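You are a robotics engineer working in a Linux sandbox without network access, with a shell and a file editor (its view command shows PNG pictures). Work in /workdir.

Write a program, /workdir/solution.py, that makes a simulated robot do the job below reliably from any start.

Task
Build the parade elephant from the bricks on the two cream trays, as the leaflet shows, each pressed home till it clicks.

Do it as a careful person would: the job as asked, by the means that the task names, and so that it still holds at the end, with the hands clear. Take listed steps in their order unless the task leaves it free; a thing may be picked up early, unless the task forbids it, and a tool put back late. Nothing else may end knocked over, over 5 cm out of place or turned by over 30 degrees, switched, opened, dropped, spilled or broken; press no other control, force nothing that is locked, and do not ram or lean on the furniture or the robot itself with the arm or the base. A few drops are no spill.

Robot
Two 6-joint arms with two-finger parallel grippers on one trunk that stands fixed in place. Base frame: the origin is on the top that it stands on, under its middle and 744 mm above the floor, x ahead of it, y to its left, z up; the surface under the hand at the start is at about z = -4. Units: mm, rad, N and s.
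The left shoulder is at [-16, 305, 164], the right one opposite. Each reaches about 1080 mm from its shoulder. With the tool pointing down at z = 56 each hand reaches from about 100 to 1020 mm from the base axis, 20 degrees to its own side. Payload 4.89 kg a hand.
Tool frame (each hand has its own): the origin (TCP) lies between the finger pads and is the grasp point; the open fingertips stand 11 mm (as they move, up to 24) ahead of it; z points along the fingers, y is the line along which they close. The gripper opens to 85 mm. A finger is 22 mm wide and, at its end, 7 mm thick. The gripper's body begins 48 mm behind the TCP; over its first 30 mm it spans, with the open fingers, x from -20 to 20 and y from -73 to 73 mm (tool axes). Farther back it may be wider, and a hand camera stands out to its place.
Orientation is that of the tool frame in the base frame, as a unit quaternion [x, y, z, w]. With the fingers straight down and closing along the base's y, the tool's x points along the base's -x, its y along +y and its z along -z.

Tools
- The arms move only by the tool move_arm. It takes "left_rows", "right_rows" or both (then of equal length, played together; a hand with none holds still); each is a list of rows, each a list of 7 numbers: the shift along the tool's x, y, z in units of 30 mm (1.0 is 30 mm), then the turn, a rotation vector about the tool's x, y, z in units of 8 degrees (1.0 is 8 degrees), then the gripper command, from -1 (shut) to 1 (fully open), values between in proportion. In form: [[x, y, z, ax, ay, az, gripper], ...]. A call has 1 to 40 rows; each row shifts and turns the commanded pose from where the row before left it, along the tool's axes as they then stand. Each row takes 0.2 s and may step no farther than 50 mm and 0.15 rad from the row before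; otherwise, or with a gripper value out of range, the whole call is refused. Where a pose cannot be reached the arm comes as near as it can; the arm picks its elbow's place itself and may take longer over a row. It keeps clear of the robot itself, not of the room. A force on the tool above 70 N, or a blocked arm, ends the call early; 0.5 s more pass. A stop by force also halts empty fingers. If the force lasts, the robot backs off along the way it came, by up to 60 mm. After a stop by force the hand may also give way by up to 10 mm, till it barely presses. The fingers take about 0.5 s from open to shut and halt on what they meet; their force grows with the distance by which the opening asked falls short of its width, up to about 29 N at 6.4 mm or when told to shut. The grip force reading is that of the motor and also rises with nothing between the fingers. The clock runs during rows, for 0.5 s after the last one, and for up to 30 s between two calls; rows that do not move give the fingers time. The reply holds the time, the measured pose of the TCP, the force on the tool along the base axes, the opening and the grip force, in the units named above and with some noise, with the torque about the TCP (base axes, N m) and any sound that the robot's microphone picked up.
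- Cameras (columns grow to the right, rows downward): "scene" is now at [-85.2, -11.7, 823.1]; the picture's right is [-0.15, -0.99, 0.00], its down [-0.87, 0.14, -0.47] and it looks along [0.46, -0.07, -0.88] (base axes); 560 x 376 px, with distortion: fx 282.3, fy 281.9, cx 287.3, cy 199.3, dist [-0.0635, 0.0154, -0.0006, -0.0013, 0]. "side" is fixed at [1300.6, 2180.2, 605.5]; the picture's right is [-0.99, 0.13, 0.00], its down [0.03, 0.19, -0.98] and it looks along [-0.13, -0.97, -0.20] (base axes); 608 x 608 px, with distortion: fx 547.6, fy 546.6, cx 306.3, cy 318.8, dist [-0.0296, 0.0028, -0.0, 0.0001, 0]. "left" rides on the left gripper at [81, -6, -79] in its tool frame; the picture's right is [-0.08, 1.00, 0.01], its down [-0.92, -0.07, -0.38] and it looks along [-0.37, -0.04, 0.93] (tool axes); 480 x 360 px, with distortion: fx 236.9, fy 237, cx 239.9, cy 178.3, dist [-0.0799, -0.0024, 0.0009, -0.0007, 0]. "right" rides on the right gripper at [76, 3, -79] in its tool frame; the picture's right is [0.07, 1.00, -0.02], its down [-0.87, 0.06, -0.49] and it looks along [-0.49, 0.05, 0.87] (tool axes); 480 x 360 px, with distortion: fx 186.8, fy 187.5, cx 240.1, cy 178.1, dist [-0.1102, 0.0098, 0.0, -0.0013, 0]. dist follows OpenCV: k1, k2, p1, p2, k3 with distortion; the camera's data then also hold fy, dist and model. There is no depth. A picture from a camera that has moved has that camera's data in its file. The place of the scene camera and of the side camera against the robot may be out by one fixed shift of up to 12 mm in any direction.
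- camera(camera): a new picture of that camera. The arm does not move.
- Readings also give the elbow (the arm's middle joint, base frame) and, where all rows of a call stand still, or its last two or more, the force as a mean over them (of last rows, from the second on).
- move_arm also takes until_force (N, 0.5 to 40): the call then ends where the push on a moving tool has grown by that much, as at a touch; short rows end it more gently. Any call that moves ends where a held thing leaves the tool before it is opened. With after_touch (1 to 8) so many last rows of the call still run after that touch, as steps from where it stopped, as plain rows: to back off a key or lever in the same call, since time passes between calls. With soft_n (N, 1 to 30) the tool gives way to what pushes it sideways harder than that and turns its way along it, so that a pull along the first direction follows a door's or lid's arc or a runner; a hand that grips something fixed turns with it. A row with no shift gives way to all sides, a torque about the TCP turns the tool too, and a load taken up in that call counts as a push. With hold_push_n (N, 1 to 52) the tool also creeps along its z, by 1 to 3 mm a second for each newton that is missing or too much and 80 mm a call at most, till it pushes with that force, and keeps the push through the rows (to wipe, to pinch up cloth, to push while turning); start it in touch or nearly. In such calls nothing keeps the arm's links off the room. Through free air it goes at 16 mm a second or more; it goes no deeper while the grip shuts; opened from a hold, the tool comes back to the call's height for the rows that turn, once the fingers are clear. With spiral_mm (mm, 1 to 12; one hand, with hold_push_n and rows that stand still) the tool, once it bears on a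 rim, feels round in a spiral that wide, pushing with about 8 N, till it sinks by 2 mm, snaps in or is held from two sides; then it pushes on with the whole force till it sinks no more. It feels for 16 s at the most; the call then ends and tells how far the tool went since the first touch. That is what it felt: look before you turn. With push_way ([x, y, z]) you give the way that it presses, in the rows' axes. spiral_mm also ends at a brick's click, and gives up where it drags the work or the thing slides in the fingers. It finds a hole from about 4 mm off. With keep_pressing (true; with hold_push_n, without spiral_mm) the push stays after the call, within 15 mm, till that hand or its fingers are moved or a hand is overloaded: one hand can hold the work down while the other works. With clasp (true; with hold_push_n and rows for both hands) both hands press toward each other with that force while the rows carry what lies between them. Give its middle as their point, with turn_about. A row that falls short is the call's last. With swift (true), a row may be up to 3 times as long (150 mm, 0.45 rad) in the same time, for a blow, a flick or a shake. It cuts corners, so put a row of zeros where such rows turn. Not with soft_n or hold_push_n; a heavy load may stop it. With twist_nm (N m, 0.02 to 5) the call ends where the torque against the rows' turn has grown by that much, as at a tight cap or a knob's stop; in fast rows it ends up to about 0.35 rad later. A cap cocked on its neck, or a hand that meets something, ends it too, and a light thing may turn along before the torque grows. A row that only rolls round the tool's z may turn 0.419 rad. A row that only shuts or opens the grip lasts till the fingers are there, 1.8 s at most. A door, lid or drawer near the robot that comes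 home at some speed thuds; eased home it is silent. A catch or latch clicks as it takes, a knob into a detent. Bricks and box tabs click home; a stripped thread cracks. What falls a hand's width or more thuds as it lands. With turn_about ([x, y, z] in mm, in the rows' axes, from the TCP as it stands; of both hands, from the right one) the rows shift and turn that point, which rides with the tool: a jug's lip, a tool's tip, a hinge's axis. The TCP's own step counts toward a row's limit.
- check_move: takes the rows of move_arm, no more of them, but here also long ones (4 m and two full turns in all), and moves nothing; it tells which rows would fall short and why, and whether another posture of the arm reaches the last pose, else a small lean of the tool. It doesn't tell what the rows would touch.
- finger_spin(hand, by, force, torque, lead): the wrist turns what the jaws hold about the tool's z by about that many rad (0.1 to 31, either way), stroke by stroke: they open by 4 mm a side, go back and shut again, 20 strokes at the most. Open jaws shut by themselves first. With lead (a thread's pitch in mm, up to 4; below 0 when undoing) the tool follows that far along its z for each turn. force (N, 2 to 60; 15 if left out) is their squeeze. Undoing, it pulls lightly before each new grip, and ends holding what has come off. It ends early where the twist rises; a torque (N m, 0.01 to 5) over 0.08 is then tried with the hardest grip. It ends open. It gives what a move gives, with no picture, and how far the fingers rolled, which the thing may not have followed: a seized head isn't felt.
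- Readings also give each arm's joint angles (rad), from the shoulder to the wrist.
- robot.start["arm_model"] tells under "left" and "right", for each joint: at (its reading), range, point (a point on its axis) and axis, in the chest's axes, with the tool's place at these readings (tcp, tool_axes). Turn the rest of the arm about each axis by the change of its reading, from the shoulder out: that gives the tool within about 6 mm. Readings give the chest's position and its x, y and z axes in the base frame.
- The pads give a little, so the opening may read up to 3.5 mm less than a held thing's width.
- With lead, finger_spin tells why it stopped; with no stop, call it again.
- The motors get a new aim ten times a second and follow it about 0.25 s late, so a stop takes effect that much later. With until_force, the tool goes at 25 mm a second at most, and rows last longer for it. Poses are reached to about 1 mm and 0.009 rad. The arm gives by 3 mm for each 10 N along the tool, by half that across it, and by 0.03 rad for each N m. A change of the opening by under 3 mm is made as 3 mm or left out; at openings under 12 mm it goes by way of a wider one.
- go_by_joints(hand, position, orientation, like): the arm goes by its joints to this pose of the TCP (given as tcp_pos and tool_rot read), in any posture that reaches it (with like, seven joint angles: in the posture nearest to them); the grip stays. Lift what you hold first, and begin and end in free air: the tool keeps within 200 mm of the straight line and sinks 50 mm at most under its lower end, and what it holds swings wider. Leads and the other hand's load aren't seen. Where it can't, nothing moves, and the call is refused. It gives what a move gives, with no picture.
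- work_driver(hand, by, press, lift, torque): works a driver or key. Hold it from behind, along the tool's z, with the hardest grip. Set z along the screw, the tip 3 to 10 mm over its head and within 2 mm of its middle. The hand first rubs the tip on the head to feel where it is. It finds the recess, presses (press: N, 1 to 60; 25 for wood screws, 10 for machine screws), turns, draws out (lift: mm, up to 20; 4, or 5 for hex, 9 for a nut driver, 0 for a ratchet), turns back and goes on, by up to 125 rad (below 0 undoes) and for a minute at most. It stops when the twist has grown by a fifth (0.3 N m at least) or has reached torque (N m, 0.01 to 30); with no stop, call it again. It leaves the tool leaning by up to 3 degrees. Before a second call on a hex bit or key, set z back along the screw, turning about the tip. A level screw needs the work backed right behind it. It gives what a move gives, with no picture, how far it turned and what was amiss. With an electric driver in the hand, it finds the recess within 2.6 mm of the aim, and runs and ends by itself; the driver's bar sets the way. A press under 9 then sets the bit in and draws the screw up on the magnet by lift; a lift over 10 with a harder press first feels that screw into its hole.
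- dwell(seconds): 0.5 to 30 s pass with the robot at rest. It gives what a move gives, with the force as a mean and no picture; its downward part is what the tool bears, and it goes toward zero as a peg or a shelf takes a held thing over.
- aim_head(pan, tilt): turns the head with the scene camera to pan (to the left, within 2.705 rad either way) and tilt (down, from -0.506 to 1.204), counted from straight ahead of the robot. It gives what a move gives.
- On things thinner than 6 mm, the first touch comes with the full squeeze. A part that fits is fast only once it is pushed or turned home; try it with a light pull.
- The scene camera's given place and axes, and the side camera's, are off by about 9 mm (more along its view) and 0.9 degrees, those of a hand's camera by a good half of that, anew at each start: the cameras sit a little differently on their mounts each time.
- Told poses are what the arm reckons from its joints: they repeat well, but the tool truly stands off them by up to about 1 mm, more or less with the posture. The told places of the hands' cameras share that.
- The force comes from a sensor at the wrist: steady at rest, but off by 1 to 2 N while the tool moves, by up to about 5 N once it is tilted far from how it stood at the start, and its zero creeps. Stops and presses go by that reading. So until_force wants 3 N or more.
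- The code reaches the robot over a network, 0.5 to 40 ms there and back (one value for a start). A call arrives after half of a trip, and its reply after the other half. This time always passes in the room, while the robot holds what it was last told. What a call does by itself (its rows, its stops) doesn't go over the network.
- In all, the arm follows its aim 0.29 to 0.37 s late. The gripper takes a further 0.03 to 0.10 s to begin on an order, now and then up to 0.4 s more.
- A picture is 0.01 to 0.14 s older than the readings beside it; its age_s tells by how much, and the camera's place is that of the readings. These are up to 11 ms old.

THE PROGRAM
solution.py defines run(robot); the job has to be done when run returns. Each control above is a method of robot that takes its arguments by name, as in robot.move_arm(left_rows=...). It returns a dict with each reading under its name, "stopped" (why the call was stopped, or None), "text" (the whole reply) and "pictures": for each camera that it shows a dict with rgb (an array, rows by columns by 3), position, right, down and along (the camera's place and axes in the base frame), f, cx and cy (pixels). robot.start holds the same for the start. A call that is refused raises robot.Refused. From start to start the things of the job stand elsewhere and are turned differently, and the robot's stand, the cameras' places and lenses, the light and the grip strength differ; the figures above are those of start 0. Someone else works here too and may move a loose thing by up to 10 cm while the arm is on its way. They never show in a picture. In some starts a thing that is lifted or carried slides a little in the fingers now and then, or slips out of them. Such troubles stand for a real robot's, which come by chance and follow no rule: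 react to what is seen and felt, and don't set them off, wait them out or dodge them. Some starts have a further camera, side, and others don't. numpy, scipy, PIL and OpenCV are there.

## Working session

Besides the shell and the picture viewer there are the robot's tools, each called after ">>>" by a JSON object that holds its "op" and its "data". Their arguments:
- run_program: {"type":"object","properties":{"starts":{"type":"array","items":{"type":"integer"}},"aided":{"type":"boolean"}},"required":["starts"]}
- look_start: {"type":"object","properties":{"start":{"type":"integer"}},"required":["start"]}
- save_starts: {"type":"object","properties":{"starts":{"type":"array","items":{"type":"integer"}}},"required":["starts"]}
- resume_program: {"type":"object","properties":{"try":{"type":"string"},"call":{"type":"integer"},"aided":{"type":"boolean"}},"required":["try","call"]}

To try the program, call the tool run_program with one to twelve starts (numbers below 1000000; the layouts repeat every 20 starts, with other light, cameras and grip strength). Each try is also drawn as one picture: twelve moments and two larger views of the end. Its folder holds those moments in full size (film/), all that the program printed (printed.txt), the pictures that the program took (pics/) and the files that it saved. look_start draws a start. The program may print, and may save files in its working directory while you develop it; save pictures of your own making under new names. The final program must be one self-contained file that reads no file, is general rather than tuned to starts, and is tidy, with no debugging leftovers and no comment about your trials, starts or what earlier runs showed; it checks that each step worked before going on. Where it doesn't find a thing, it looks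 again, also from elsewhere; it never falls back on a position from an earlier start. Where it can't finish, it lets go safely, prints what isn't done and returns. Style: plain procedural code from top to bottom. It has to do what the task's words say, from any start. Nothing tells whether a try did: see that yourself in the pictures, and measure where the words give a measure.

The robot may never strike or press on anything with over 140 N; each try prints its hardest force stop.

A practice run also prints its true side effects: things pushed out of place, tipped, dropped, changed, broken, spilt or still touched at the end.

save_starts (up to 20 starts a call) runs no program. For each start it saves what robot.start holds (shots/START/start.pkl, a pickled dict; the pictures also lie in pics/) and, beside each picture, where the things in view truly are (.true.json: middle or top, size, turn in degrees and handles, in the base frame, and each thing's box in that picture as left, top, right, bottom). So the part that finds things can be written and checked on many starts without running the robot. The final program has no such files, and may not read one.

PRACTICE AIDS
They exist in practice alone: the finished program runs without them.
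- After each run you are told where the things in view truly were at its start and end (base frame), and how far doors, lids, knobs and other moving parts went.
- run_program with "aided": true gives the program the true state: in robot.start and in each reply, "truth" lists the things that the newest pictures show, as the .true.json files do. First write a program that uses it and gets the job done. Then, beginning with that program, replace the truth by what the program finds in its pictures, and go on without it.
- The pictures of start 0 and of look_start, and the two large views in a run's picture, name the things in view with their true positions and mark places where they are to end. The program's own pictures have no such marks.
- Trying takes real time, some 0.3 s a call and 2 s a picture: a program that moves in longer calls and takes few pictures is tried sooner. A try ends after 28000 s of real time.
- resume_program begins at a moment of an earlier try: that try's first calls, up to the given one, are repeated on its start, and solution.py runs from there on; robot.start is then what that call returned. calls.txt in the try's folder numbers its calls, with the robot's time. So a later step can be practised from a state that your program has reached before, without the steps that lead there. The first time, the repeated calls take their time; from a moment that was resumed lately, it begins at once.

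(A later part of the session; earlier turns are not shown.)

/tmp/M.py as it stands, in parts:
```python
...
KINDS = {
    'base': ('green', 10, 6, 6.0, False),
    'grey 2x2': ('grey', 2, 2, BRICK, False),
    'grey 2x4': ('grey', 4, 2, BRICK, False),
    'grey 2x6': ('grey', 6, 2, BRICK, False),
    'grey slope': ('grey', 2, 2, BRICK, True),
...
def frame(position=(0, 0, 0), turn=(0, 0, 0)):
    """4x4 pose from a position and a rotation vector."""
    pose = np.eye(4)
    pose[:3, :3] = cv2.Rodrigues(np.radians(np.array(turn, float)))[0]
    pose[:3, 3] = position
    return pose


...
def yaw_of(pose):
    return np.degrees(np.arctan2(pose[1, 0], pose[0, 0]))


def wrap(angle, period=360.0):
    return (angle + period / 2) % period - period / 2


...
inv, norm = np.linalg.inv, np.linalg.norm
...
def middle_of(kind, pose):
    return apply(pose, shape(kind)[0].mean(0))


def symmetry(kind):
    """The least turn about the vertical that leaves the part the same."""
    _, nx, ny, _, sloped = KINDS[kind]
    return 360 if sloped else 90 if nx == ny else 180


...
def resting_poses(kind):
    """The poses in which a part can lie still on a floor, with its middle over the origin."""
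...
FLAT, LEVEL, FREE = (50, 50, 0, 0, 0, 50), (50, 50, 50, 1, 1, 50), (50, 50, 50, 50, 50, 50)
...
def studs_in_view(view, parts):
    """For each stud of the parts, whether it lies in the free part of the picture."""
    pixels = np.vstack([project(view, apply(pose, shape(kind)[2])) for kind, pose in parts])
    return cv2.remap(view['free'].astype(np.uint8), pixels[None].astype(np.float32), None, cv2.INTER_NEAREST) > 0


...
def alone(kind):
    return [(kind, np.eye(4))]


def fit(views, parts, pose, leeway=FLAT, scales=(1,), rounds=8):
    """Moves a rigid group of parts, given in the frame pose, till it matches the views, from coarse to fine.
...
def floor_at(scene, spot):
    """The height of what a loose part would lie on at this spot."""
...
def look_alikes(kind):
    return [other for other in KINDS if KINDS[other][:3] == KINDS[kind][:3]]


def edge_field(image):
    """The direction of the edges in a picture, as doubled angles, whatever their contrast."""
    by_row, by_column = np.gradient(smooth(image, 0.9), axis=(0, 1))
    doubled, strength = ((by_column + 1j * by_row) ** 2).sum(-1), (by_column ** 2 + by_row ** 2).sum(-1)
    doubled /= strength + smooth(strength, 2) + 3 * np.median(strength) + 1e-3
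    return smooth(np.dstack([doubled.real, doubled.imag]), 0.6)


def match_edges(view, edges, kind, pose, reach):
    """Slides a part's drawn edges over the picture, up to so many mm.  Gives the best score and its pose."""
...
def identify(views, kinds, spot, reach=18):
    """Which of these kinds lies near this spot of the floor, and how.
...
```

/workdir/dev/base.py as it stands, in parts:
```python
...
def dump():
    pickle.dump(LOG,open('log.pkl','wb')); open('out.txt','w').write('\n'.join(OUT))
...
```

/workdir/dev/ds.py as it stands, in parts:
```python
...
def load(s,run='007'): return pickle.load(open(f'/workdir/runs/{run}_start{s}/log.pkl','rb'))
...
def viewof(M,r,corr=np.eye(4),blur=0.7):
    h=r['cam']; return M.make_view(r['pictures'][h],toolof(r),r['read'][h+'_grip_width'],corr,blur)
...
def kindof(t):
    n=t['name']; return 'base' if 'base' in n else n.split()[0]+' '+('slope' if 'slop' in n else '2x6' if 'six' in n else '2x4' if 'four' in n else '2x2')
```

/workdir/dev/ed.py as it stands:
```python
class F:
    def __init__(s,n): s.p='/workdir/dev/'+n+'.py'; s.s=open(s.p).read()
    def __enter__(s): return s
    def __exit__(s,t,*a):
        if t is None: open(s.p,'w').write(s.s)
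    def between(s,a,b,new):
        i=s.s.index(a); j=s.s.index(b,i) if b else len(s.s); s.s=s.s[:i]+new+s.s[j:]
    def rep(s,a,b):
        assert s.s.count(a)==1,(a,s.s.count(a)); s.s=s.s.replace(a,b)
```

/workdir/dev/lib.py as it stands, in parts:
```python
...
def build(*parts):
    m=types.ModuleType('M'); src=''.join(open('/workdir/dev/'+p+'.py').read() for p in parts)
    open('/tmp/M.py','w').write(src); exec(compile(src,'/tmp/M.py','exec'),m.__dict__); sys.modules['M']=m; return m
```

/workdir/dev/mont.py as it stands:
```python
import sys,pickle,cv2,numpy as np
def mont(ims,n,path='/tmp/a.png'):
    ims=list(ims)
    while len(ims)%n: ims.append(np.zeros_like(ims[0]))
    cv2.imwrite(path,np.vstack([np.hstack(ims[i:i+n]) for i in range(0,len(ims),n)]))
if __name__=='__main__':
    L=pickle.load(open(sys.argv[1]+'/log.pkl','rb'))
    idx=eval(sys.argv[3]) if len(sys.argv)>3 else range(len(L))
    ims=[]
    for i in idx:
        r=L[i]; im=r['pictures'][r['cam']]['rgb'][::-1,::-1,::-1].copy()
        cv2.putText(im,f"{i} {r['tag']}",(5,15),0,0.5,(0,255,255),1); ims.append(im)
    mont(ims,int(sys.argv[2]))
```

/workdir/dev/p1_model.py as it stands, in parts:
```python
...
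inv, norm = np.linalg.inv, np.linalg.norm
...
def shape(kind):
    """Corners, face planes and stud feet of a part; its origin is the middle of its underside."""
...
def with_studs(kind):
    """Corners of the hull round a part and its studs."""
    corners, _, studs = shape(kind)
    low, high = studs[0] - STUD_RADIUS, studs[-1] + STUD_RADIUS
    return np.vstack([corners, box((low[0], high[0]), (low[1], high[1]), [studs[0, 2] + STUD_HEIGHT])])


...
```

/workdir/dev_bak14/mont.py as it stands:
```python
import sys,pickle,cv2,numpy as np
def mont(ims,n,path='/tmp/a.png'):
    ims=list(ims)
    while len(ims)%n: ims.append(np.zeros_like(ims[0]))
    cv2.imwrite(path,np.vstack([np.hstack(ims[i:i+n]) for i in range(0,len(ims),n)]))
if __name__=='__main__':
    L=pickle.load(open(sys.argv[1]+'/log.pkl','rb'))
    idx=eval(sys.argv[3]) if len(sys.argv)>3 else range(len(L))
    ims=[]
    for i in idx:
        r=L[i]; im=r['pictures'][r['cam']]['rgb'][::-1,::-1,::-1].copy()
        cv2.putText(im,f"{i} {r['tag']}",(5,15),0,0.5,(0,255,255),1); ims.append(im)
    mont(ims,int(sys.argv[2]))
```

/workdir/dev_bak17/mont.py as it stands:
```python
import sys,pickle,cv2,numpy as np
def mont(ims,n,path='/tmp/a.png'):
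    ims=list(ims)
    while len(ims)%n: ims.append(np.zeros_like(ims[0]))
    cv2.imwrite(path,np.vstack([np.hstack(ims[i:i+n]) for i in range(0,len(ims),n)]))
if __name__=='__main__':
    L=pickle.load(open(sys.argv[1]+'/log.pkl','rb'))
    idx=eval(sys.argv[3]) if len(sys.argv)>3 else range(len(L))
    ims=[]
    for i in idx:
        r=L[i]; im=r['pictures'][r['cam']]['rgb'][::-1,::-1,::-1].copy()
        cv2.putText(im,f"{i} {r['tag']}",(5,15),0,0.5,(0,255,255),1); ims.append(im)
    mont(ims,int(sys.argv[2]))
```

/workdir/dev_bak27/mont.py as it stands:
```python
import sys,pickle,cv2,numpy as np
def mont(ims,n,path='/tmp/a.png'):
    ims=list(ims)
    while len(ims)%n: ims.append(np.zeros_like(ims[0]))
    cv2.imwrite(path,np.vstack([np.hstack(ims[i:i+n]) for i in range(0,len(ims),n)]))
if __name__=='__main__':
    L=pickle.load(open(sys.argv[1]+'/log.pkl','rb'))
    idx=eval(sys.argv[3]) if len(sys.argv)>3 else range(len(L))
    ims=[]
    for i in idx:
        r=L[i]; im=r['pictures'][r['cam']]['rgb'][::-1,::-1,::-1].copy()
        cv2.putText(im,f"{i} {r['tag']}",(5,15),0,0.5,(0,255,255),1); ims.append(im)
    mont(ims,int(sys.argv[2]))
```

```bash
cd /workdir/dev; rm -f /tmp/a.png; python3 - <<'EOF'
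import pickle,cv2,numpy as np
from mont import mont
ims=[]
for run,idx in [('029_start35',[38,39]),('029_start21',[80,81]),('029_start23',[108,109])]:
    L=pickle.load(open('../runs/'+run+'/log.pkl','rb'))
    for i in idx:
        r=L[i]; im=r['pictures'][r['cam']]['rgb'][::-1,::-1,::-1].copy()
        cv2.putText(im,f"{run} {i} {r['tag']}",(5,15),0,0.5,(0,255,255),1); ims.append(im)
    del L
mont(ims,2)
EOF
```

```text
(no output)
```

View /tmp/a.png

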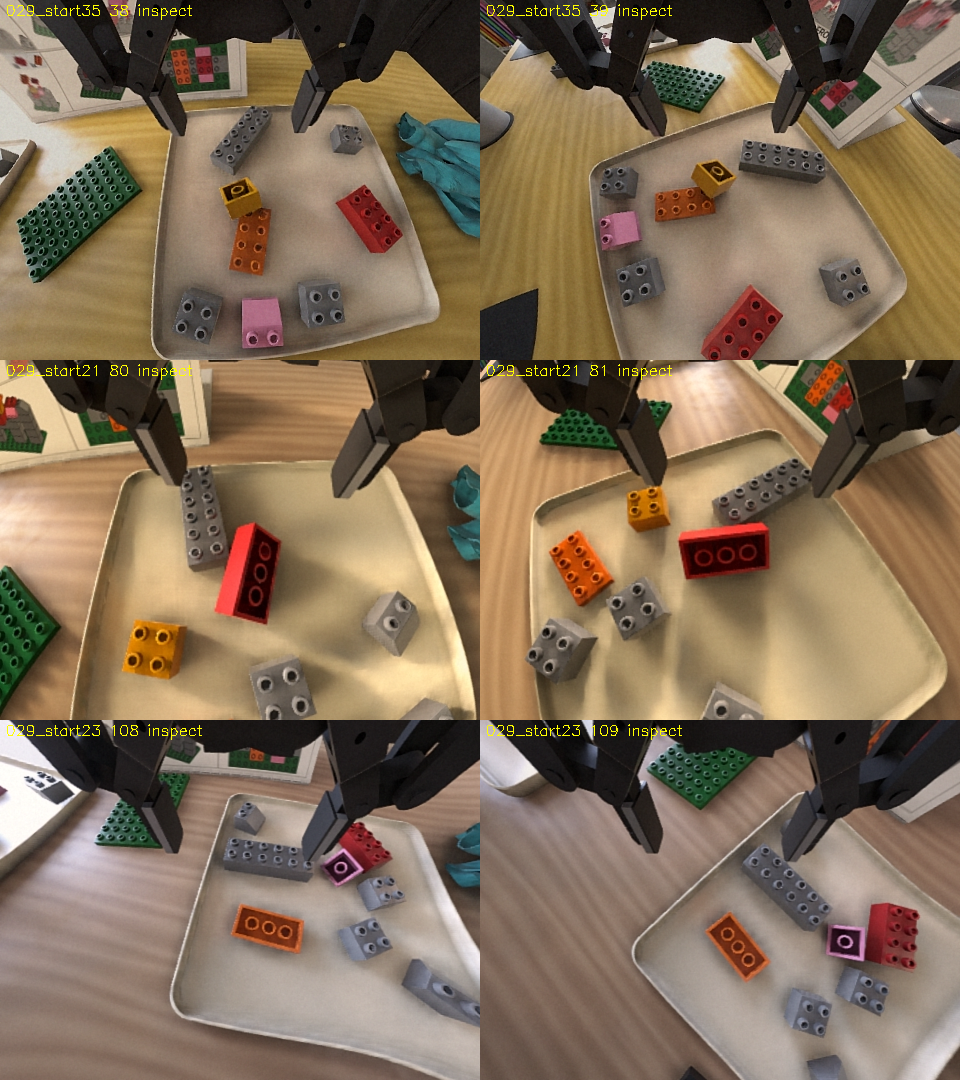

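```bash
cd /workdir/dev; rm -f /tmp/a.png; cat t23.py; cat lib.py; python3 - <<'EOF'
import pickle,cv2,numpy as np
from mont import mont
ims=[]
for run,idx in [('029_start23',[48,49,50,54,55,56])]:
    L=pickle.load(open('../runs/'+run+'/log.pkl','rb'))
    for i in idx:
        r=L[i]; im=r['pictures'][r['cam']]['rgb'][::-1,::-1,::-1].copy()[110:290,150:330]
        im=cv2.resize(im,None,fx=2,fy=2,interpolation=cv2.INTER_CUBIC)
        cv2.putText(im,f"{run} {i} {r['tag']}",(5,15),0,0.5,(0,255,255),1); ims.append(im)
    del L
mont(ims,3)
EOF
```

```text
import sys,glob; sys.path.insert(0,'/workdir/dev')
import lib; M=lib.build('p1_model','p2_find')
from M import *
from ds import *
res=[]
for d,i,t,a,b,floor in pickle.load(open('/workdir/dev/fallen.pkl','rb')):
    V=[viewof(M,r,r['corr'],r['blur']) for r in (a,b)]; k=kindof(t); spot=(t['centre'][0]+5,t['centre'][1]-4,floor)
    t0=time.time(); f1=identify(V[:1],look_alikes(k),spot); f=identify(V,look_alikes(k),spot); res.append(f)
    print(d,i,k,t['tilt'],'| one',f1['kind'],'%.2f'%f1['likeness'],'| two',f['kind'],middle_of(f['kind'],f['pose'])-t['centre'],'tilt %.0f'%np.degrees(np.arccos(f['pose'][2,2].clip(-1,1))),'%.2f'%f['likeness'],'%.0fs'%(time.time()-t0))
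pickle.dump(res,open('/tmp/res.pkl','wb'))
import types,sys
def build(*parts):
    m=types.ModuleType('M'); src=''.join(open('/workdir/dev/'+p+'.py').read() for p in parts)
    open('/tmp/M.py','w').write(src); exec(compile(src,'/tmp/M.py','exec'),m.__dict__); sys.modules['M']=m; return m
```

View /tmp/a.png

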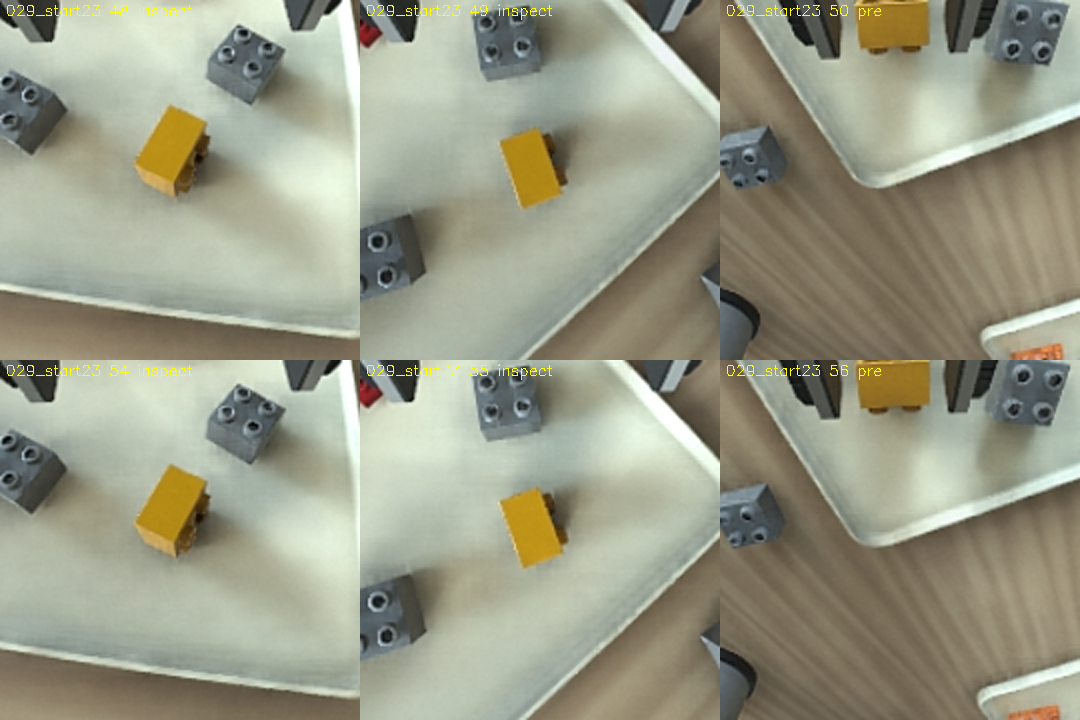

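```bash
cd /workdir/dev; cat ds.py; cat t22.py; python3 - <<'EOF'
import pickle
F=pickle.load(open('fallen.pkl','rb')); print(len(F)); print(F[0][2])
EOF
```

```text
import pickle,numpy as np,cv2,time
from scipy.spatial.transform import Rotation
np.set_printoptions(precision=2,suppress=True,linewidth=200)
STARTS=(0,1,2,4,6,7,9,13,15,17,18,19)
def load(s,run='007'): return pickle.load(open(f'/workdir/runs/{run}_start{s}/log.pkl','rb'))
def toolof(r):
    h=r['cam']; T=np.eye(4); T[:3,3]=r['read'][h+'_tcp_pos']; T[:3,:3]=Rotation.from_quat(r['read'][h+'_tool_rot']).as_matrix(); return T
def viewof(M,r,corr=np.eye(4),blur=0.7):
    h=r['cam']; return M.make_view(r['pictures'][h],toolof(r),r['read'][h+'_grip_width'],corr,blur)
def show(a,k=3): return cv2.resize(np.clip(a,0,255).astype('uint8')[::-1,::-1,::-1],None,fx=k,fy=k,interpolation=cv2.INTER_NEAREST)
def pad(a,h,w):
    o=np.zeros((h,w,3),'uint8'); a=a[:h,:w]; o[:a.shape[0],:a.shape[1]]=a; return o
def kindof(t):
    n=t['name']; return 'base' if 'base' in n else n.split()[0]+' '+('slope' if 'slop' in n else '2x6' if 'six' in n else '2x4' if 'four' in n else '2x2')
# collects pairs of inspect views of parts that do not stand upright -> /tmp/fallen.pkl
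import sys,glob; sys.path.insert(0,'/workdir/dev')
import lib; M=lib.build('p1_model','p2_find')
from M import *
from ds import *
out=[]
for d in sorted(glob.glob('runs/027_*')):
    L=pickle.load(open(d+'/log.pkl','rb')); S=pickle.load(open(d+'/states.pkl','rb')); sc=pickle.loads(S[min(S)]); done=set()
    for i in range(1,len(L)):
        a,b=L[i-1],L[i]
        if not(a['tag']==b['tag']=='inspect' and a['cam']==b['cam']) or norm(toolof(a)[:3,:3]-toolof(b)[:3,:3])<0.5: continue
        V=None
        for t in b['truth']:
            if t['tilt']<5 or t not in a['truth']: continue
            key=(t['name'],tuple(np.round(np.array(t['centre'])/10)))
            if key in done: continue
            V=V or [viewof(M,r,r['corr'],r['blur']) for r in (a,b)]
            if all(studs_in_view(v,[('grey 2x2',frame(np.array(t['centre'])-(0,0,19)))]).all() and norm((v['pose'][:3,3]-t['centre'])[:2])<125 for v in V):
                done.add(key); sc['table']=[x for x in sc['arms'] if x['name']==a['cam']][0]['table']
                out.append((d[9:],i,t,a,b,floor_at(sc,t['centre'][:2])))
    del L
pickle.dump(out,open('/workdir/dev/fallen.pkl','wb')); print(len(out))
17
{'name': 'grey two-by-six brick', 'centre': [253.0, -352.0, 8.0], 'size': [96.0, 32.0, 23.0], 'yaw': -27.0, 'tilt': 180, 'foot_top_z': [-4.0, 20.0]}
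```

```bash
cd /workdir; sed -e "s#runs/027_\*#runs/029_*#; s#fallen.pkl','wb'#fallen2.pkl','wb'#; s#np.array(t\['centre'\])/10#np.array(t['centre'])/40#; s#key=(t\['name'\],#key=(t['name'],t['tilt']//20,#" dev/t22.py > /tmp/t22b.py; python3 /tmp/t22b.py; cat > dev/t25.py <<'EOF'
# all candidates of identify for the fallen parts, with several scores
import sys,glob; sys.path.insert(0,'/workdir/dev')
import lib; M=lib.build('p1_model','p2_find')
from M import *
from ds import *
def cands(views,kinds,spot,reach=18):
    guesses=[]; E=[]
    for view in views:
        edges = edge_field(view['rgb']) * view['free'][..., None]; E.append(edges)
        matches = [(*match_edges(view, edges, kind, frame(spot, (0, 0, yaw)) @ rest, reach), kind)
                   for kind in kinds for rest in resting_poses(kind) if len(views) > 1 or rest[2, 2] > 0.99
                   for yaw in range(0, symmetry(kind) if abs(rest[2, 2]) > 0.99 else 360, 20 // KINDS[kind][1])]
        guesses += sorted(matches, key=lambda match: -match[0])[:4 * len(views)]
    found=[]
    for n,(_, pose, kind) in enumerate(guesses):
        pivot = frame(middle_of(kind, pose))
        for leeway, doubt in [(FLAT, 0.0), (FREE, 0.04)][:len(views)]:
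            moved = fit(views, [(kind, inv(pivot) @ pose)], pivot, leeway, (1, 1))[0] @ inv(pivot) @ pose
            likeness = np.mean([fit([view], alone(kind), moved, [0.2] * 6)[1] for view in views])
            e=np.mean([match_edges(v,ed,kind,moved,0.71)[0] for v,ed in zip(views,E)])
            found.append({'kind': kind, 'pose': moved, 'likeness': likeness - doubt,'edge':e,'n':n,'doubt':doubt})
    return found
res=[]
for d,i,t,a,b,floor in pickle.load(open('/workdir/dev/'+sys.argv[1]+'.pkl','rb')):
    V=[viewof(M,r,r['corr'],r['blur']) for r in (a,b)]; k=kindof(t) if 'plate' not in t['name'] else t['name'].split()[0]+' plate'; spot=(t['centre'][0]+5,t['centre'][1]-4,floor)
    t0=time.time(); F=cands(V,look_alikes(k),spot); res.append((d,i,t,k,F))
    s=''
    for key in (lambda f:f['likeness'],lambda f:f['likeness']*f['edge']):
        f=max(F,key=key); s+=' | %s %s tilt %.0f %s l%.2f e%.1f'%(f['kind'],middle_of(f['kind'],f['pose'])-t['centre'],np.degrees(np.arccos(f['pose'][2,2].clip(-1,1))),f['pose'][:2,2],f['likeness'],f['edge'])
    print(d,i,k,t['tilt'],s,'%.0fs'%(time.time()-t0),flush=True)
pickle.dump(res,open('/tmp/res_'+sys.argv[1]+'.pkl','wb'))
EOF
cd dev; cat > /tmp/e.py <<'EOF'
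from ed import F
with F('p1_model') as f:
    f.rep('.max() < -3.5 and','.max() < -2 and')
EOF
PYTHONPATH=. python3 /tmp/e.py; cd ..; export OMP_NUM_THREADS=1 OPENBLAS_NUM_THREADS=1; (python3 dev/t25.py fallen > /tmp/f1.txt &  sleep 2; python3 dev/t25.py fallen2 > /tmp/f2.txt; wait); cat /tmp/f1.txt /tmp/f2.txt | sed 's/  */ /g'
```

```text
33
start23 35 grey 2x6 180 | grey 2x6 [-0.43 -0.32 2.32] tilt 180 [-0. 0.] l0.83 e23.8 | grey 2x6 [-0.43 -0.32 2.32] tilt 180 [-0. 0.] l0.83 e23.8 37s
start23 48 grey 2x6 180 | grey 2x6 [-0.23 -0.13 2.32] tilt 180 [-0. 0.] l0.83 e23.7 | grey 2x6 [-0.23 -0.13 2.32] tilt 180 [-0. 0.] l0.83 e23.7 33s
start23 73 yellow 2x2 147 | yellow 2x2 [-1.05 0.39 2.26] tilt 146 [0.5 0.24] l0.80 e15.6 | yellow 2x2 [-1.05 0.38 2.27] tilt 146 [0.5 0.23] l0.80 e15.6 15s
start23 100 red 2x4 90 | red 2x4 [1.46 1.28 0.12] tilt 90 [-0.8 -0.6] l0.79 e10.9 | red 2x4 [1.46 1.28 0.12] tilt 90 [-0.8 -0.6] l0.79 e10.9 13s
start26 87 grey slope 140 | grey slope [-0.91 1.77 2.94] tilt 139 [ 0.57 -0.34] l0.90 e11.8 | grey slope [-0.91 1.77 2.94] tilt 139 [ 0.57 -0.34] l0.90 e11.8 11s
start26 165 grey 2x6 11 | grey 2x6 [ 0.12 0.25 -2.5 ] tilt 11 [0.18 0.04] l0.79 e14.6 | grey 2x6 [ 0.09 0.2 -2.34] tilt 11 [0.19 0.04] l0.79 e14.6 33s
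start26 229 yellow 2x2 26 | yellow 2x2 [-0.52 0.9 -1.56] tilt 25 [0.42 0.01] l0.84 e10.5 | yellow 2x2 [-0.52 0.9 -1.56] tilt 25 [0.42 0.01] l0.84 e10.5 9s
start29 60 grey slope 136 | grey slope [1.84 0.4 2.31] tilt 135 [-0.7 0.11] l0.66 e8.2 | grey slope [1.84 0.4 2.31] tilt 135 [-0.7 0.11] l0.66 e8.2 12s
start29 76 grey slope 140 | grey slope [ 0.86 -0.42 2.89] tilt 139 [-0.3 0.59] l0.86 e12.7 | grey slope [ 0.85 -0.42 2.89] tilt 139 [-0.3 0.59] l0.86 e12.7 13s
start29 223 grey 2x6 171 | grey 2x6 [0.09 0.34 2.35] tilt 168 [ 0.04 -0.21] l0.79 e22.4 | grey 2x6 [0.09 0.34 2.35] tilt 168 [ 0.04 -0.21] l0.79 e22.4 42s
start29 463 yellow 2x2 148 | yellow 2x2 [0.15 0.22 2.01] tilt 147 [0.03 0.54] l0.86 e13.3 | yellow 2x2 [0.14 0.2 2.04] tilt 147 [0.03 0.54] l0.86 e13.3 9s
start32 69 grey 2x2 180 | grey 2x2 [0.46 1.24 2.94] tilt 180 [-0. -0.] l0.82 e13.5 | grey 2x2 [0.47 1.24 2.94] tilt 180 [-0. -0.] l0.82 e13.5 14s
start32 160 pink slope 90 | pink slope [ 2.47 -0.67 0.74] tilt 90 [-0.63 0.78] l0.90 e10.5 | pink slope [ 2.47 -0.67 0.74] tilt 90 [-0.63 0.78] l0.90 e10.5 8s
start35 78 grey 2x6 90 | grey 2x6 [ 0.59 -2.92 0.38] tilt 90 [-0.32 0.95] l0.76 e11.7 | grey 2x6 [ 0.59 -2.92 0.38] tilt 90 [-0.32 0.95] l0.76 e11.7 26s
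start35 78 red 2x4 90 | red 2x4 [0.09 0.82 0.38] tilt 90 [-0.13 -0.99] l0.75 e12.7 | red 2x4 [0.09 0.82 0.38] tilt 90 [-0.13 -0.99] l0.75 e12.7 18s
start35 89 red 2x4 180 | red 2x4 [0.42 0.01 2.58] tilt 180 [-0. -0.] l0.83 e17.5 | red 2x4 [0.43 0.01 2.58] tilt 180 [-0. -0.] l0.83 e17.5 13s
start35 131 red 2x4 180 | red 2x4 [ 18.69 -7. -50.61] tilt 129 [ 0.55 -0.55] l0.49 e4.0 | red 2x4 [ 1.35 3.01 -64.69] tilt 147 [-0.32 0.44] l0.48 e5.8 14s
start21 39 yellow 2x2 90 | yellow 2x2 [-2.03 -0.88 0.29] tilt 90 [0.95 0.31] l0.80 e10.2 | yellow 2x2 [-2.03 -0.88 0.29] tilt 90 [0.95 0.31] l0.80 e10.2 11s
start21 48 pink slope 40 | pink slope [ 2.89 -1.62 -1.66] tilt 27 [-0.36 0.27] l0.54 e5.4 | pink slope [ 2.9 -1.59 -1.77] tilt 27 [-0.36 0.27] l0.54 e5.5 8s
start21 60 pink slope 140 | pink slope [ 1.15 -1.27 1.93] tilt 139 [-0.59 0.3 ] l0.89 e11.5 | pink slope [ 1.16 -1.23 1.93] tilt 139 [-0.59 0.3 ] l0.89 e11.5 8s
start21 81 red 2x4 136 | red 2x4 [ 0.54 -1.14 1.8 ] tilt 129 [0.09 0.78] l0.83 e20.7 | red 2x4 [ 0.58 -1.34 1.52] tilt 135 [0.08 0.7 ] l0.83 e23.7 29s
start21 306 red 2x4 90 | red 2x4 [-0.71 2.22 0.29] tilt 90 [ 0.2 -0.98] l0.86 e15.0 | red 2x4 [-0.71 2.22 0.29] tilt 90 [ 0.2 -0.98] l0.86 e15.0 19s
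start23 34 yellow 2x2 153 | yellow 2x2 [1.12 0.03 1.65] tilt 152 [-0.47 -0.07] l0.82 e15.1 | yellow 2x2 [1.15 0.02 1.69] tilt 152 [-0.47 -0.07] l0.82 e15.2 14s
start23 49 yellow 2x2 90 | yellow 2x2 [1.37 1.26 0.45] tilt 90 [0.52 0.86] l0.88 e8.9 | yellow 2x2 [1.4 1.27 0.45] tilt 90 [-0.52 -0.85] l0.88 e10.2 9s
start23 52 yellow 2x2 180 | yellow 2x2 [ 0.51 -0.73 2.65] tilt 180 [-0. -0.] l0.83 e14.3 | yellow 2x2 [ 0.5 -0.77 2.65] tilt 180 [-0. -0.] l0.83 e14.3 10s
start23 76 pink slope 140 | pink slope [-1.03 0.59 1.85] tilt 139 [ 0.34 -0.57] l0.75 e14.0 | pink slope [-1.02 0.59 1.85] tilt 139 [ 0.34 -0.57] l0.75 e14.0 15s
start26 29 yellow 2x2 90 | yellow 2x2 [-1.37 1.67 0.18] tilt 90 [ 0.77 -0.64] l0.90 e10.1 | yellow 2x2 [-1.35 1.65 0.18] tilt 90 [ 0.77 -0.64] l0.90 e10.2 9s
start26 48 grey 2x4 90 | grey 2x4 [-0.4 2.65 0.18] tilt 90 [ 0.13 -0.99] l0.83 e11.9 | grey 2x4 [-0.39 2.65 0.18] tilt 90 [ 0.13 -0.99] l0.83 e11.9 24s
start26 79 pink slope 140 | pink slope [-1.78 -0.24 2.44] tilt 139 [0.52 0.4 ] l0.86 e12.3 | pink slope [-1.78 -0.24 2.44] tilt 139 [0.52 0.4 ] l0.86 e12.3 10s
start29 45 pink slope 140 | pink slope [ 1.52 -1.32 2.83] tilt 139 [-0.56 0.36] l0.90 e10.2 | pink slope [ 1.52 -1.32 2.83] tilt 139 [-0.56 0.36] l0.90 e10.2 10s
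start29 57 pink slope 140 | pink slope [0.41 2.41 2.69] tilt 139 [-0.15 -0.64] l0.92 e11.7 | pink slope [0.42 2.4 2.69] tilt 139 [-0.15 -0.64] l0.92 e11.7 11s
start29 60 pink slope 140 | pink slope [0.19 2.06 2.69] tilt 139 [ 0.12 -0.65] l0.92 e12.0 | pink slope [0.19 2.06 2.69] tilt 139 [ 0.12 -0.65] l0.92 e12.0 10s
start29 63 pink slope 140 | pink slope [-0.37 2.4 2.69] tilt 139 [ 0.11 -0.65] l0.93 e11.9 | pink slope [-0.38 2.4 2.69] tilt 139 [ 0.11 -0.65] l0.93 e11.9 10s
start29 66 pink slope 140 | pink slope [-0.17 1.54 2.69] tilt 139 [ 0.11 -0.65] l0.93 e12.0 | pink slope [-0.17 1.54 2.69] tilt 139 [ 0.11 -0.65] l0.93 e12.0 9s
start29 161 red 2x4 90 | red 2x4 [-0.34 -1.94 0.13] tilt 90 [0.22 0.98] l0.84 e13.8 | red 2x4 [-0.34 -1.94 0.13] tilt 90 [0.22 0.98] l0.84 e13.8 17s
start29 164 red 2x4 180 | red 2x4 [0.57 0.38 2.33] tilt 180 [-0. -0.] l0.86 e21.4 | red 2x4 [0.59 0.45 2.33] tilt 180 [-0. -0.] l0.85 e21.5 23s
start29 179 red 2x4 90 | red 2x4 [1.54 2.1 0.13] tilt 90 [-0.51 -0.86] l0.84 e13.5 | red 2x4 [1.54 2.1 0.13] tilt 90 [-0.51 -0.86] l0.84 e13.5 19s
start29 186 grey 2x6 180 | grey 2x6 [-1.13 -0.35 2.19] tilt 180 [ 0. -0.] l0.85 e22.2 | grey 2x6 [-1.13 -0.37 2.19] tilt 180 [ 0. -0.] l0.85 e22.3 35s
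start29 210 grey 2x6 180 | grey 2x6 [0.24 1. 2.19] tilt 180 [-0. -0.] l0.83 e21.7 | grey 2x6 [0.24 1. 2.19] tilt 180 [-0. -0.] l0.83 e21.7 30s
start29 213 grey 2x6 180 | grey 2x6 [0.14 0.98 2.19] tilt 180 [-0. 0.] l0.81 e21.2 | grey 2x6 [0.12 0.98 2.19] tilt 180 [-0. 0.] l0.81 e21.2 37s
start29 216 grey 2x6 95 | grey 2x6 [ 0.03 -1.42 0.91] tilt 95 [0.4 0.91] l0.67 e12.7 | grey 2x6 [ 0.03 -1.42 0.91] tilt 95 [0.4 0.91] l0.67 e12.7 33s
start32 27 yellow 2x2 90 | yellow 2x2 [-1.25 2.02 0.74] tilt 90 [ 0.86 -0.52] l0.86 e11.1 | yellow 2x2 [-1.25 2.02 0.74] tilt 90 [ 0.86 -0.52] l0.86 e11.1 11s
start32 38 pink slope 20 | pink slope [ 2.1 0.66 -2.74] tilt 20 [-0.35 -0.02] l0.73 e7.4 | pink slope [ 2.1 0.66 -2.74] tilt 20 [-0.35 -0.02] l0.73 e7.4 8s
start32 96 red 2x4 23 | red 2x4 [ 3.87 -0.51 -5.13] tilt 172 [0.13 0.02] l0.45 e7.8 | red 2x4 [ 3.87 -0.51 -5.13] tilt 172 [0.13 0.02] l0.45 e7.8 37s
start35 39 yellow 2x2 142 | yellow 2x2 [1.78 0.52 2.72] tilt 142 [-0.57 -0.24] l0.82 e10.8 | yellow 2x2 [1.78 0.52 2.72] tilt 142 [-0.57 -0.24] l0.82 e10.8 9s
start35 365 pink slope 90 | pink slope [-0.6 -2.57 0.08] tilt 90 [0.05 1. ] l0.94 e11.3 | pink slope [-0.6 -2.57 0.08] tilt 90 [0.05 1. ] l0.94 e11.3 7s
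start35 372 pink slope 140 | pink slope [-1.05 -0.95 2.98] tilt 139 [0.6 0.27] l0.81 e12.0 | pink slope [-1.05 -0.96 2.98] tilt 139 [0.6 0.27] l0.81 e12.0 12s
start35 372 yellow 2x2 90 | yellow 2x2 [3.11 0.14 0.28] tilt 90 [-0.93 -0.37] l0.85 e9.4 | yellow 2x2 [3.11 0.14 0.28] tilt 90 [-0.93 -0.37] l0.85 e9.4 4s
start35 389 grey 2x6 179 | grey 2x6 [0.54 0.43 1.48] tilt 180 [-0. -0.] l0.82 e19.8 | grey 2x6 [0.54 0.45 1.48] tilt 180 [-0. -0.] l0.82 e19.9 22s
start35 404 grey 2x6 90 | grey 2x6 [0.2 2.32 0.28] tilt 90 [ 0.18 -0.98] l0.76 e13.9 | grey 2x6 [0.24 2.53 0.28] tilt 90 [ 0.17 -0.98] l0.76 e14.1 28s
```

```bash
cd /workdir; grep -E "^\[(3[0-9]|4[0-9]|5[0-9]|6[0-9]|7[0-9]|8[0-9]|9[0-9]|1[0-2][0-9])\|" runs/029_start35/out.txt | grep -E "SURVEY|beside orange" | sed -E "s/.*(\('orange plate', [^)]*\)).*(\('yellow 2x2', [^)]*\)).*/\1 \2/" | cut -c1-200; grep -E "^\[(7[0-9]|8[0-9])\|" runs/029_start32/out.txt | grep -vE "SURVEY|beside" | cut -c1-200
```

```text
('orange plate', [350.0, -292.0]) ('yellow 2x2', [396.0, -284.0])
[39|144]   beside orange plate [ 350.2  -291.4   167.65] 0.72
('orange plate', [350.0, -291.0]) ('yellow 2x2', [396.0, -284.0])
('orange plate', [350.0, -291.0]) ('yellow 2x2', [394.0, -264.0])
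[63|224]   beside orange plate [ 350.18 -291.36  167.55] 0.72
('orange plate', [350.0, -291.0]) ('yellow 2x2', [396.0, -284.0])
('orange plate', [350.0, -291.0]) ('yellow 2x2', [396.0, -304.0])
[98|339] SURVEY [('grey 2x6', [470.0, -287.0]), ('grey 2x4', [364.0, 238.0]), ('orange plate', [350.0, -291.0]), ('red 2x4', [364.0, -418.0]), ('grey 2x2', [466.0, -424.0]), ('grey 2x2', [286.0, -244.
[108|373] SURVEY [('grey 2x6', [472.0, -290.0]), ('grey 2x4', [364.0, 238.0]), ('orange plate', [350.0, -292.0]), ('red 2x4', [364.0, -418.0]), ('grey 2x2', [466.0, -424.0]), ('grey 2x2', [286.0, -244
[118|407] SURVEY [('grey 2x6', [472.0, -290.0]), ('grey 2x4', [364.0, 238.0]), ('orange plate', [350.0, -292.0]), ('red 2x4', [362.0, -420.0]), ('grey 2x2', [286.0, -244.0]), ('grey 2x2', [466.0, -424
[128|441] SURVEY [('grey 2x6', [472.0, -290.0]), ('grey 2x4', [364.0, 238.0]), ('orange plate', [350.0, -292.0]), ('red 2x4', [364.0, -418.0]), ('grey 2x2', [466.0, -424.0]), ('grey 2x2', [286.0, -244
[70|298] FALLEN orange plate [ 371.17 -245.72   19.35] [-0.46 -0.15  0.87] 0.76
[70|298] inspect orange plate [ 372.65 -245.24   44.54] 0.76
[70|299] grasp (0, 0, 1.2, 5, 15, np.float64(15.8)) False
[71|301]   pre [-0.02 -0.04  0.    0.   -0.   -0.15] 0.74
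[71|304]   gripped 31.60 [ 0.15 -0.26  0.07 -0.24  0.03  0.12]
[71|307] set down [ 392.56 -204.     25.99   -0.   -165.     -0.  ] -15.00 0.00
[71|308]    at [  5.51   0.2  -21.51   0.31   0.06   0.27]
[72|313] inspect orange plate [ 386.53 -203.06    0.73] 0.84
[72|314] grasp (0, 0, 1.2, 5, 0, np.float64(22.2)) True
[73|316]   pre [ 0.17  0.2  -0.   -0.   -0.   -0.14] 0.82
[73|317]   NOT TAKEN [  0.03  -0.14 -21.13   0.11   0.    -0.07]
[74|321] inspect orange plate [ 386.61 -202.91 -179.12] 0.84
[74|322] grasp (180, 0, 1.2, 5, 0, np.float64(22.4)) True
[75|324]   pre [ 0.39 -0.04 -0.   -0.   -0.   -0.26] 0.81
[75|325]   NOT TAKEN [  0.42  -0.08 -20.93   0.11   0.     0.08]
[76|329] inspect orange plate [ 386.71 -202.57    0.71] 0.85
[77|332] FALLEN orange plate [ 386.78 -202.66    2.84] [-0.  0.  1.] 0.82
[77|332] inspect orange plate [ 386.78 -202.66 -179.3 ] 0.82
[77|333] grasp (180, 0, 1.2, 5, 0, np.float64(22.4)) True
[78|335]   pre [ 0.06 -0.02 -0.   -0.   -0.   -0.07] 0.81
[78|336]   NOT TAKEN [ -0.32   0.46 -21.43  -0.23  -0.    -0.1 ]
[89|372] inspect orange plate [ 387.15 -202.58 -178.85] 0.84
```

```bash
cd /workdir/dev; cat > /tmp/e.py <<'EOF'
from ed import F
with F('p1_model') as f:
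    f.rep('''CAMERA_BOX, WRIST_BOX = ''', '''@functools.cache
def off_upright(kind, up):
    """How far a part leans when let go with this direction of its own upward, plus how far once it has toppled."""
    corners, settled = with_studs(kind) - shape(kind)[0].mean(0), np.array(up)
    for _ in range(200):
        settled = settled + 0.001 * corners[(corners @ settled).argmin()]
        settled /= norm(settled)
    return np.degrees(np.arccos(up[2])) + 45 * round(np.degrees(np.arccos(settled[2])) / 45)


CAMERA_BOX, WRIST_BOX = ''')
with F('p2_find') as f:
    f.between('''    guesses = []
    for view in views:''', '''def cells_near''', '''    fields, guesses = [edge_field(view['rgb']) * view['free'][..., None] for view in views], []
    for view, edges in zip(views, fields):
        matches = [(*match_edges(view, edges, kind, frame(spot, (0, 0, yaw)) @ rest, reach), kind)
                   for kind in kinds for rest in resting_poses(kind) if len(views) > 1 or rest[2, 2] > 0.99
                   for yaw in range(0, symmetry(kind) if abs(rest[2, 2]) > 0.99 else 360, 20 // KINDS[kind][1])]
        guesses += sorted(matches, key=lambda match: -match[0])[:4 * len(views)]
    found = []
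    for _, pose, kind in guesses:
        pivot = frame(middle_of(kind, pose))
        for leeway, doubt in [(FLAT, 0.0), (FREE, 0.04)][:len(views)]:
            moved = fit(views, [(kind, inv(pivot) @ pose)], pivot, leeway, (1, 1))[0] @ inv(pivot) @ pose
            likeness = np.mean([fit([view], alone(kind), moved, [0.2] * 6)[1] for view in views]) - doubt
            explained = np.mean([match_edges(view, edges, kind, moved, 0.7)[0] for view, edges in zip(views, fields)])
            found.append((likeness + explained / 50, {'kind': kind, 'pose': moved, 'likeness': likeness}))
    return max(found, key=lambda entry: entry[0])[1]


''')
EOF
cat ed.py; PYTHONPATH=. python3 /tmp/e.py; grep -n "def identify" -A28 p2_find.py
```

```text
class F:
    def __init__(s,n): s.p='/workdir/dev/'+n+'.py'; s.s=open(s.p).read()
    def __enter__(s): return s
    def __exit__(s,t,*a):
        if t is None: open(s.p,'w').write(s.s)
    def between(s,a,b,new):
        i=s.s.index(a); j=s.s.index(b,i) if b else len(s.s); s.s=s.s[:i]+new+s.s[j:]
    def rep(s,a,b):
        assert s.s.count(a)==1,(a,s.s.count(a)); s.s=s.s.replace(a,b)
144:def identify(views, kinds, spot, reach=18):
145-    """Which of these kinds lies near this spot of the floor, and how.
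146-
147-    One view finds a part that stands upright; two find it on whatever face it lies and however it leans.
148-    """
149-    fields, guesses = [edge_field(view['rgb']) * view['free'][..., None] for view in views], []
150-    for view, edges in zip(views, fields):
151-        matches = [(*match_edges(view, edges, kind, frame(spot, (0, 0, yaw)) @ rest, reach), kind)
152-                   for kind in kinds for rest in resting_poses(kind) if len(views) > 1 or rest[2, 2] > 0.99
153-                   for yaw in range(0, symmetry(kind) if abs(rest[2, 2]) > 0.99 else 360, 20 // KINDS[kind][1])]
154-        guesses += sorted(matches, key=lambda match: -match[0])[:4 * len(views)]
155-    found = []
156-    for _, pose, kind in guesses:
157-        pivot = frame(middle_of(kind, pose))
158-        for leeway, doubt in [(FLAT, 0.0), (FREE, 0.04)][:len(views)]:
159-            moved = fit(views, [(kind, inv(pivot) @ pose)], pivot, leeway, (1, 1))[0] @ inv(pivot) @ pose
160-            likeness = np.mean([fit([view], alone(kind), moved, [0.2] * 6)[1] for view in views]) - doubt
161-            explained = np.mean([match_edges(view, edges, kind, moved, 0.7)[0] for view, edges in zip(views, fields)])
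162-            found.append((likeness + explained / 50, {'kind': kind, 'pose': moved, 'likeness': likeness}))
163-    return max(found, key=lambda entry: entry[0])[1]
164-
165-
166-def cells_near(points, margin):
167-    """The map cells within a margin of the points' outline."""
168-    edges = ConvexHull(np.asarray(points)[:, :2]).equations
169-    return (GRID @ edges[:, :2].T + edges[:, 2]).max(-1) < margin
170-
171-
172-def corners_of(part):
```

```bash
cd /workdir; cat > dev/t26.py <<'EOF'
# single-view identify of upright 2x2-sized parts against the truth
import sys,glob; sys.path.insert(0,'/workdir/dev')
import lib; M=lib.build('p1_model','p2_find')
from M import *
from ds import *
n=bad=0; rng=np.random.default_rng(0)
for d in sys.argv[1:]:
    L=pickle.load(open(d+'/log.pkl','rb')); S=pickle.load(open(d+'/states.pkl','rb')); sc=pickle.loads(S[min(S)])
    for i,a in enumerate(L):
        if a['tag']!='inspect': continue
        v=viewof(M,a,a['corr'],a['blur']); sc['table']=[x for x in sc['arms'] if x['name']==a['cam']][0]['table']
        for t in a['truth']:
            if 'plate' in t['name'] or 'two-by-two' not in t['name']: continue
            c=np.array(t['centre']); fl=floor_at(sc,c[:2]); k=kindof(t)
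            if abs(c[2]-9.6-fl)>3 or norm(c[:2]-sc['plate'][:2,3])<100 or norm(c[:2]-a['part']['pose'][:2,3])>80 or not studs_in_view(v,[('grey 2x2',frame(c-(0,0,9.6)))]).all(): continue
            f=identify([v],look_alikes(k),(*(c[:2]+rng.uniform(-6,6,2)),fl)); n+=1
            dy=wrap(yaw_of(f['pose'])-t['yaw'],symmetry(k))
            if f['kind']!=k or abs(dy)>4 or norm(f['pose'][:2,3]-c[:2])>2.5 or f['likeness']<0.62:
                bad+=1; print(d[-7:],i,k,f['kind'],f['pose'][:2,3]-c[:2],'%.0f %.2f'%(dy,f['likeness']),flush=True)
    del L
print(n,bad)
EOF
export OMP_NUM_THREADS=1 OPENBLAS_NUM_THREADS=1; (python3 dev/t26.py runs/028_start{17,20,21} > /tmp/f1.txt &  sleep 2; python3 dev/t26.py runs/028_start{23,29,35} > /tmp/f2.txt; wait); cat /tmp/f1.txt /tmp/f2.txt
```

```text
79 0
start29 94 grey slope grey slope [-1.54  0.18] -5 0.55
74 1
```

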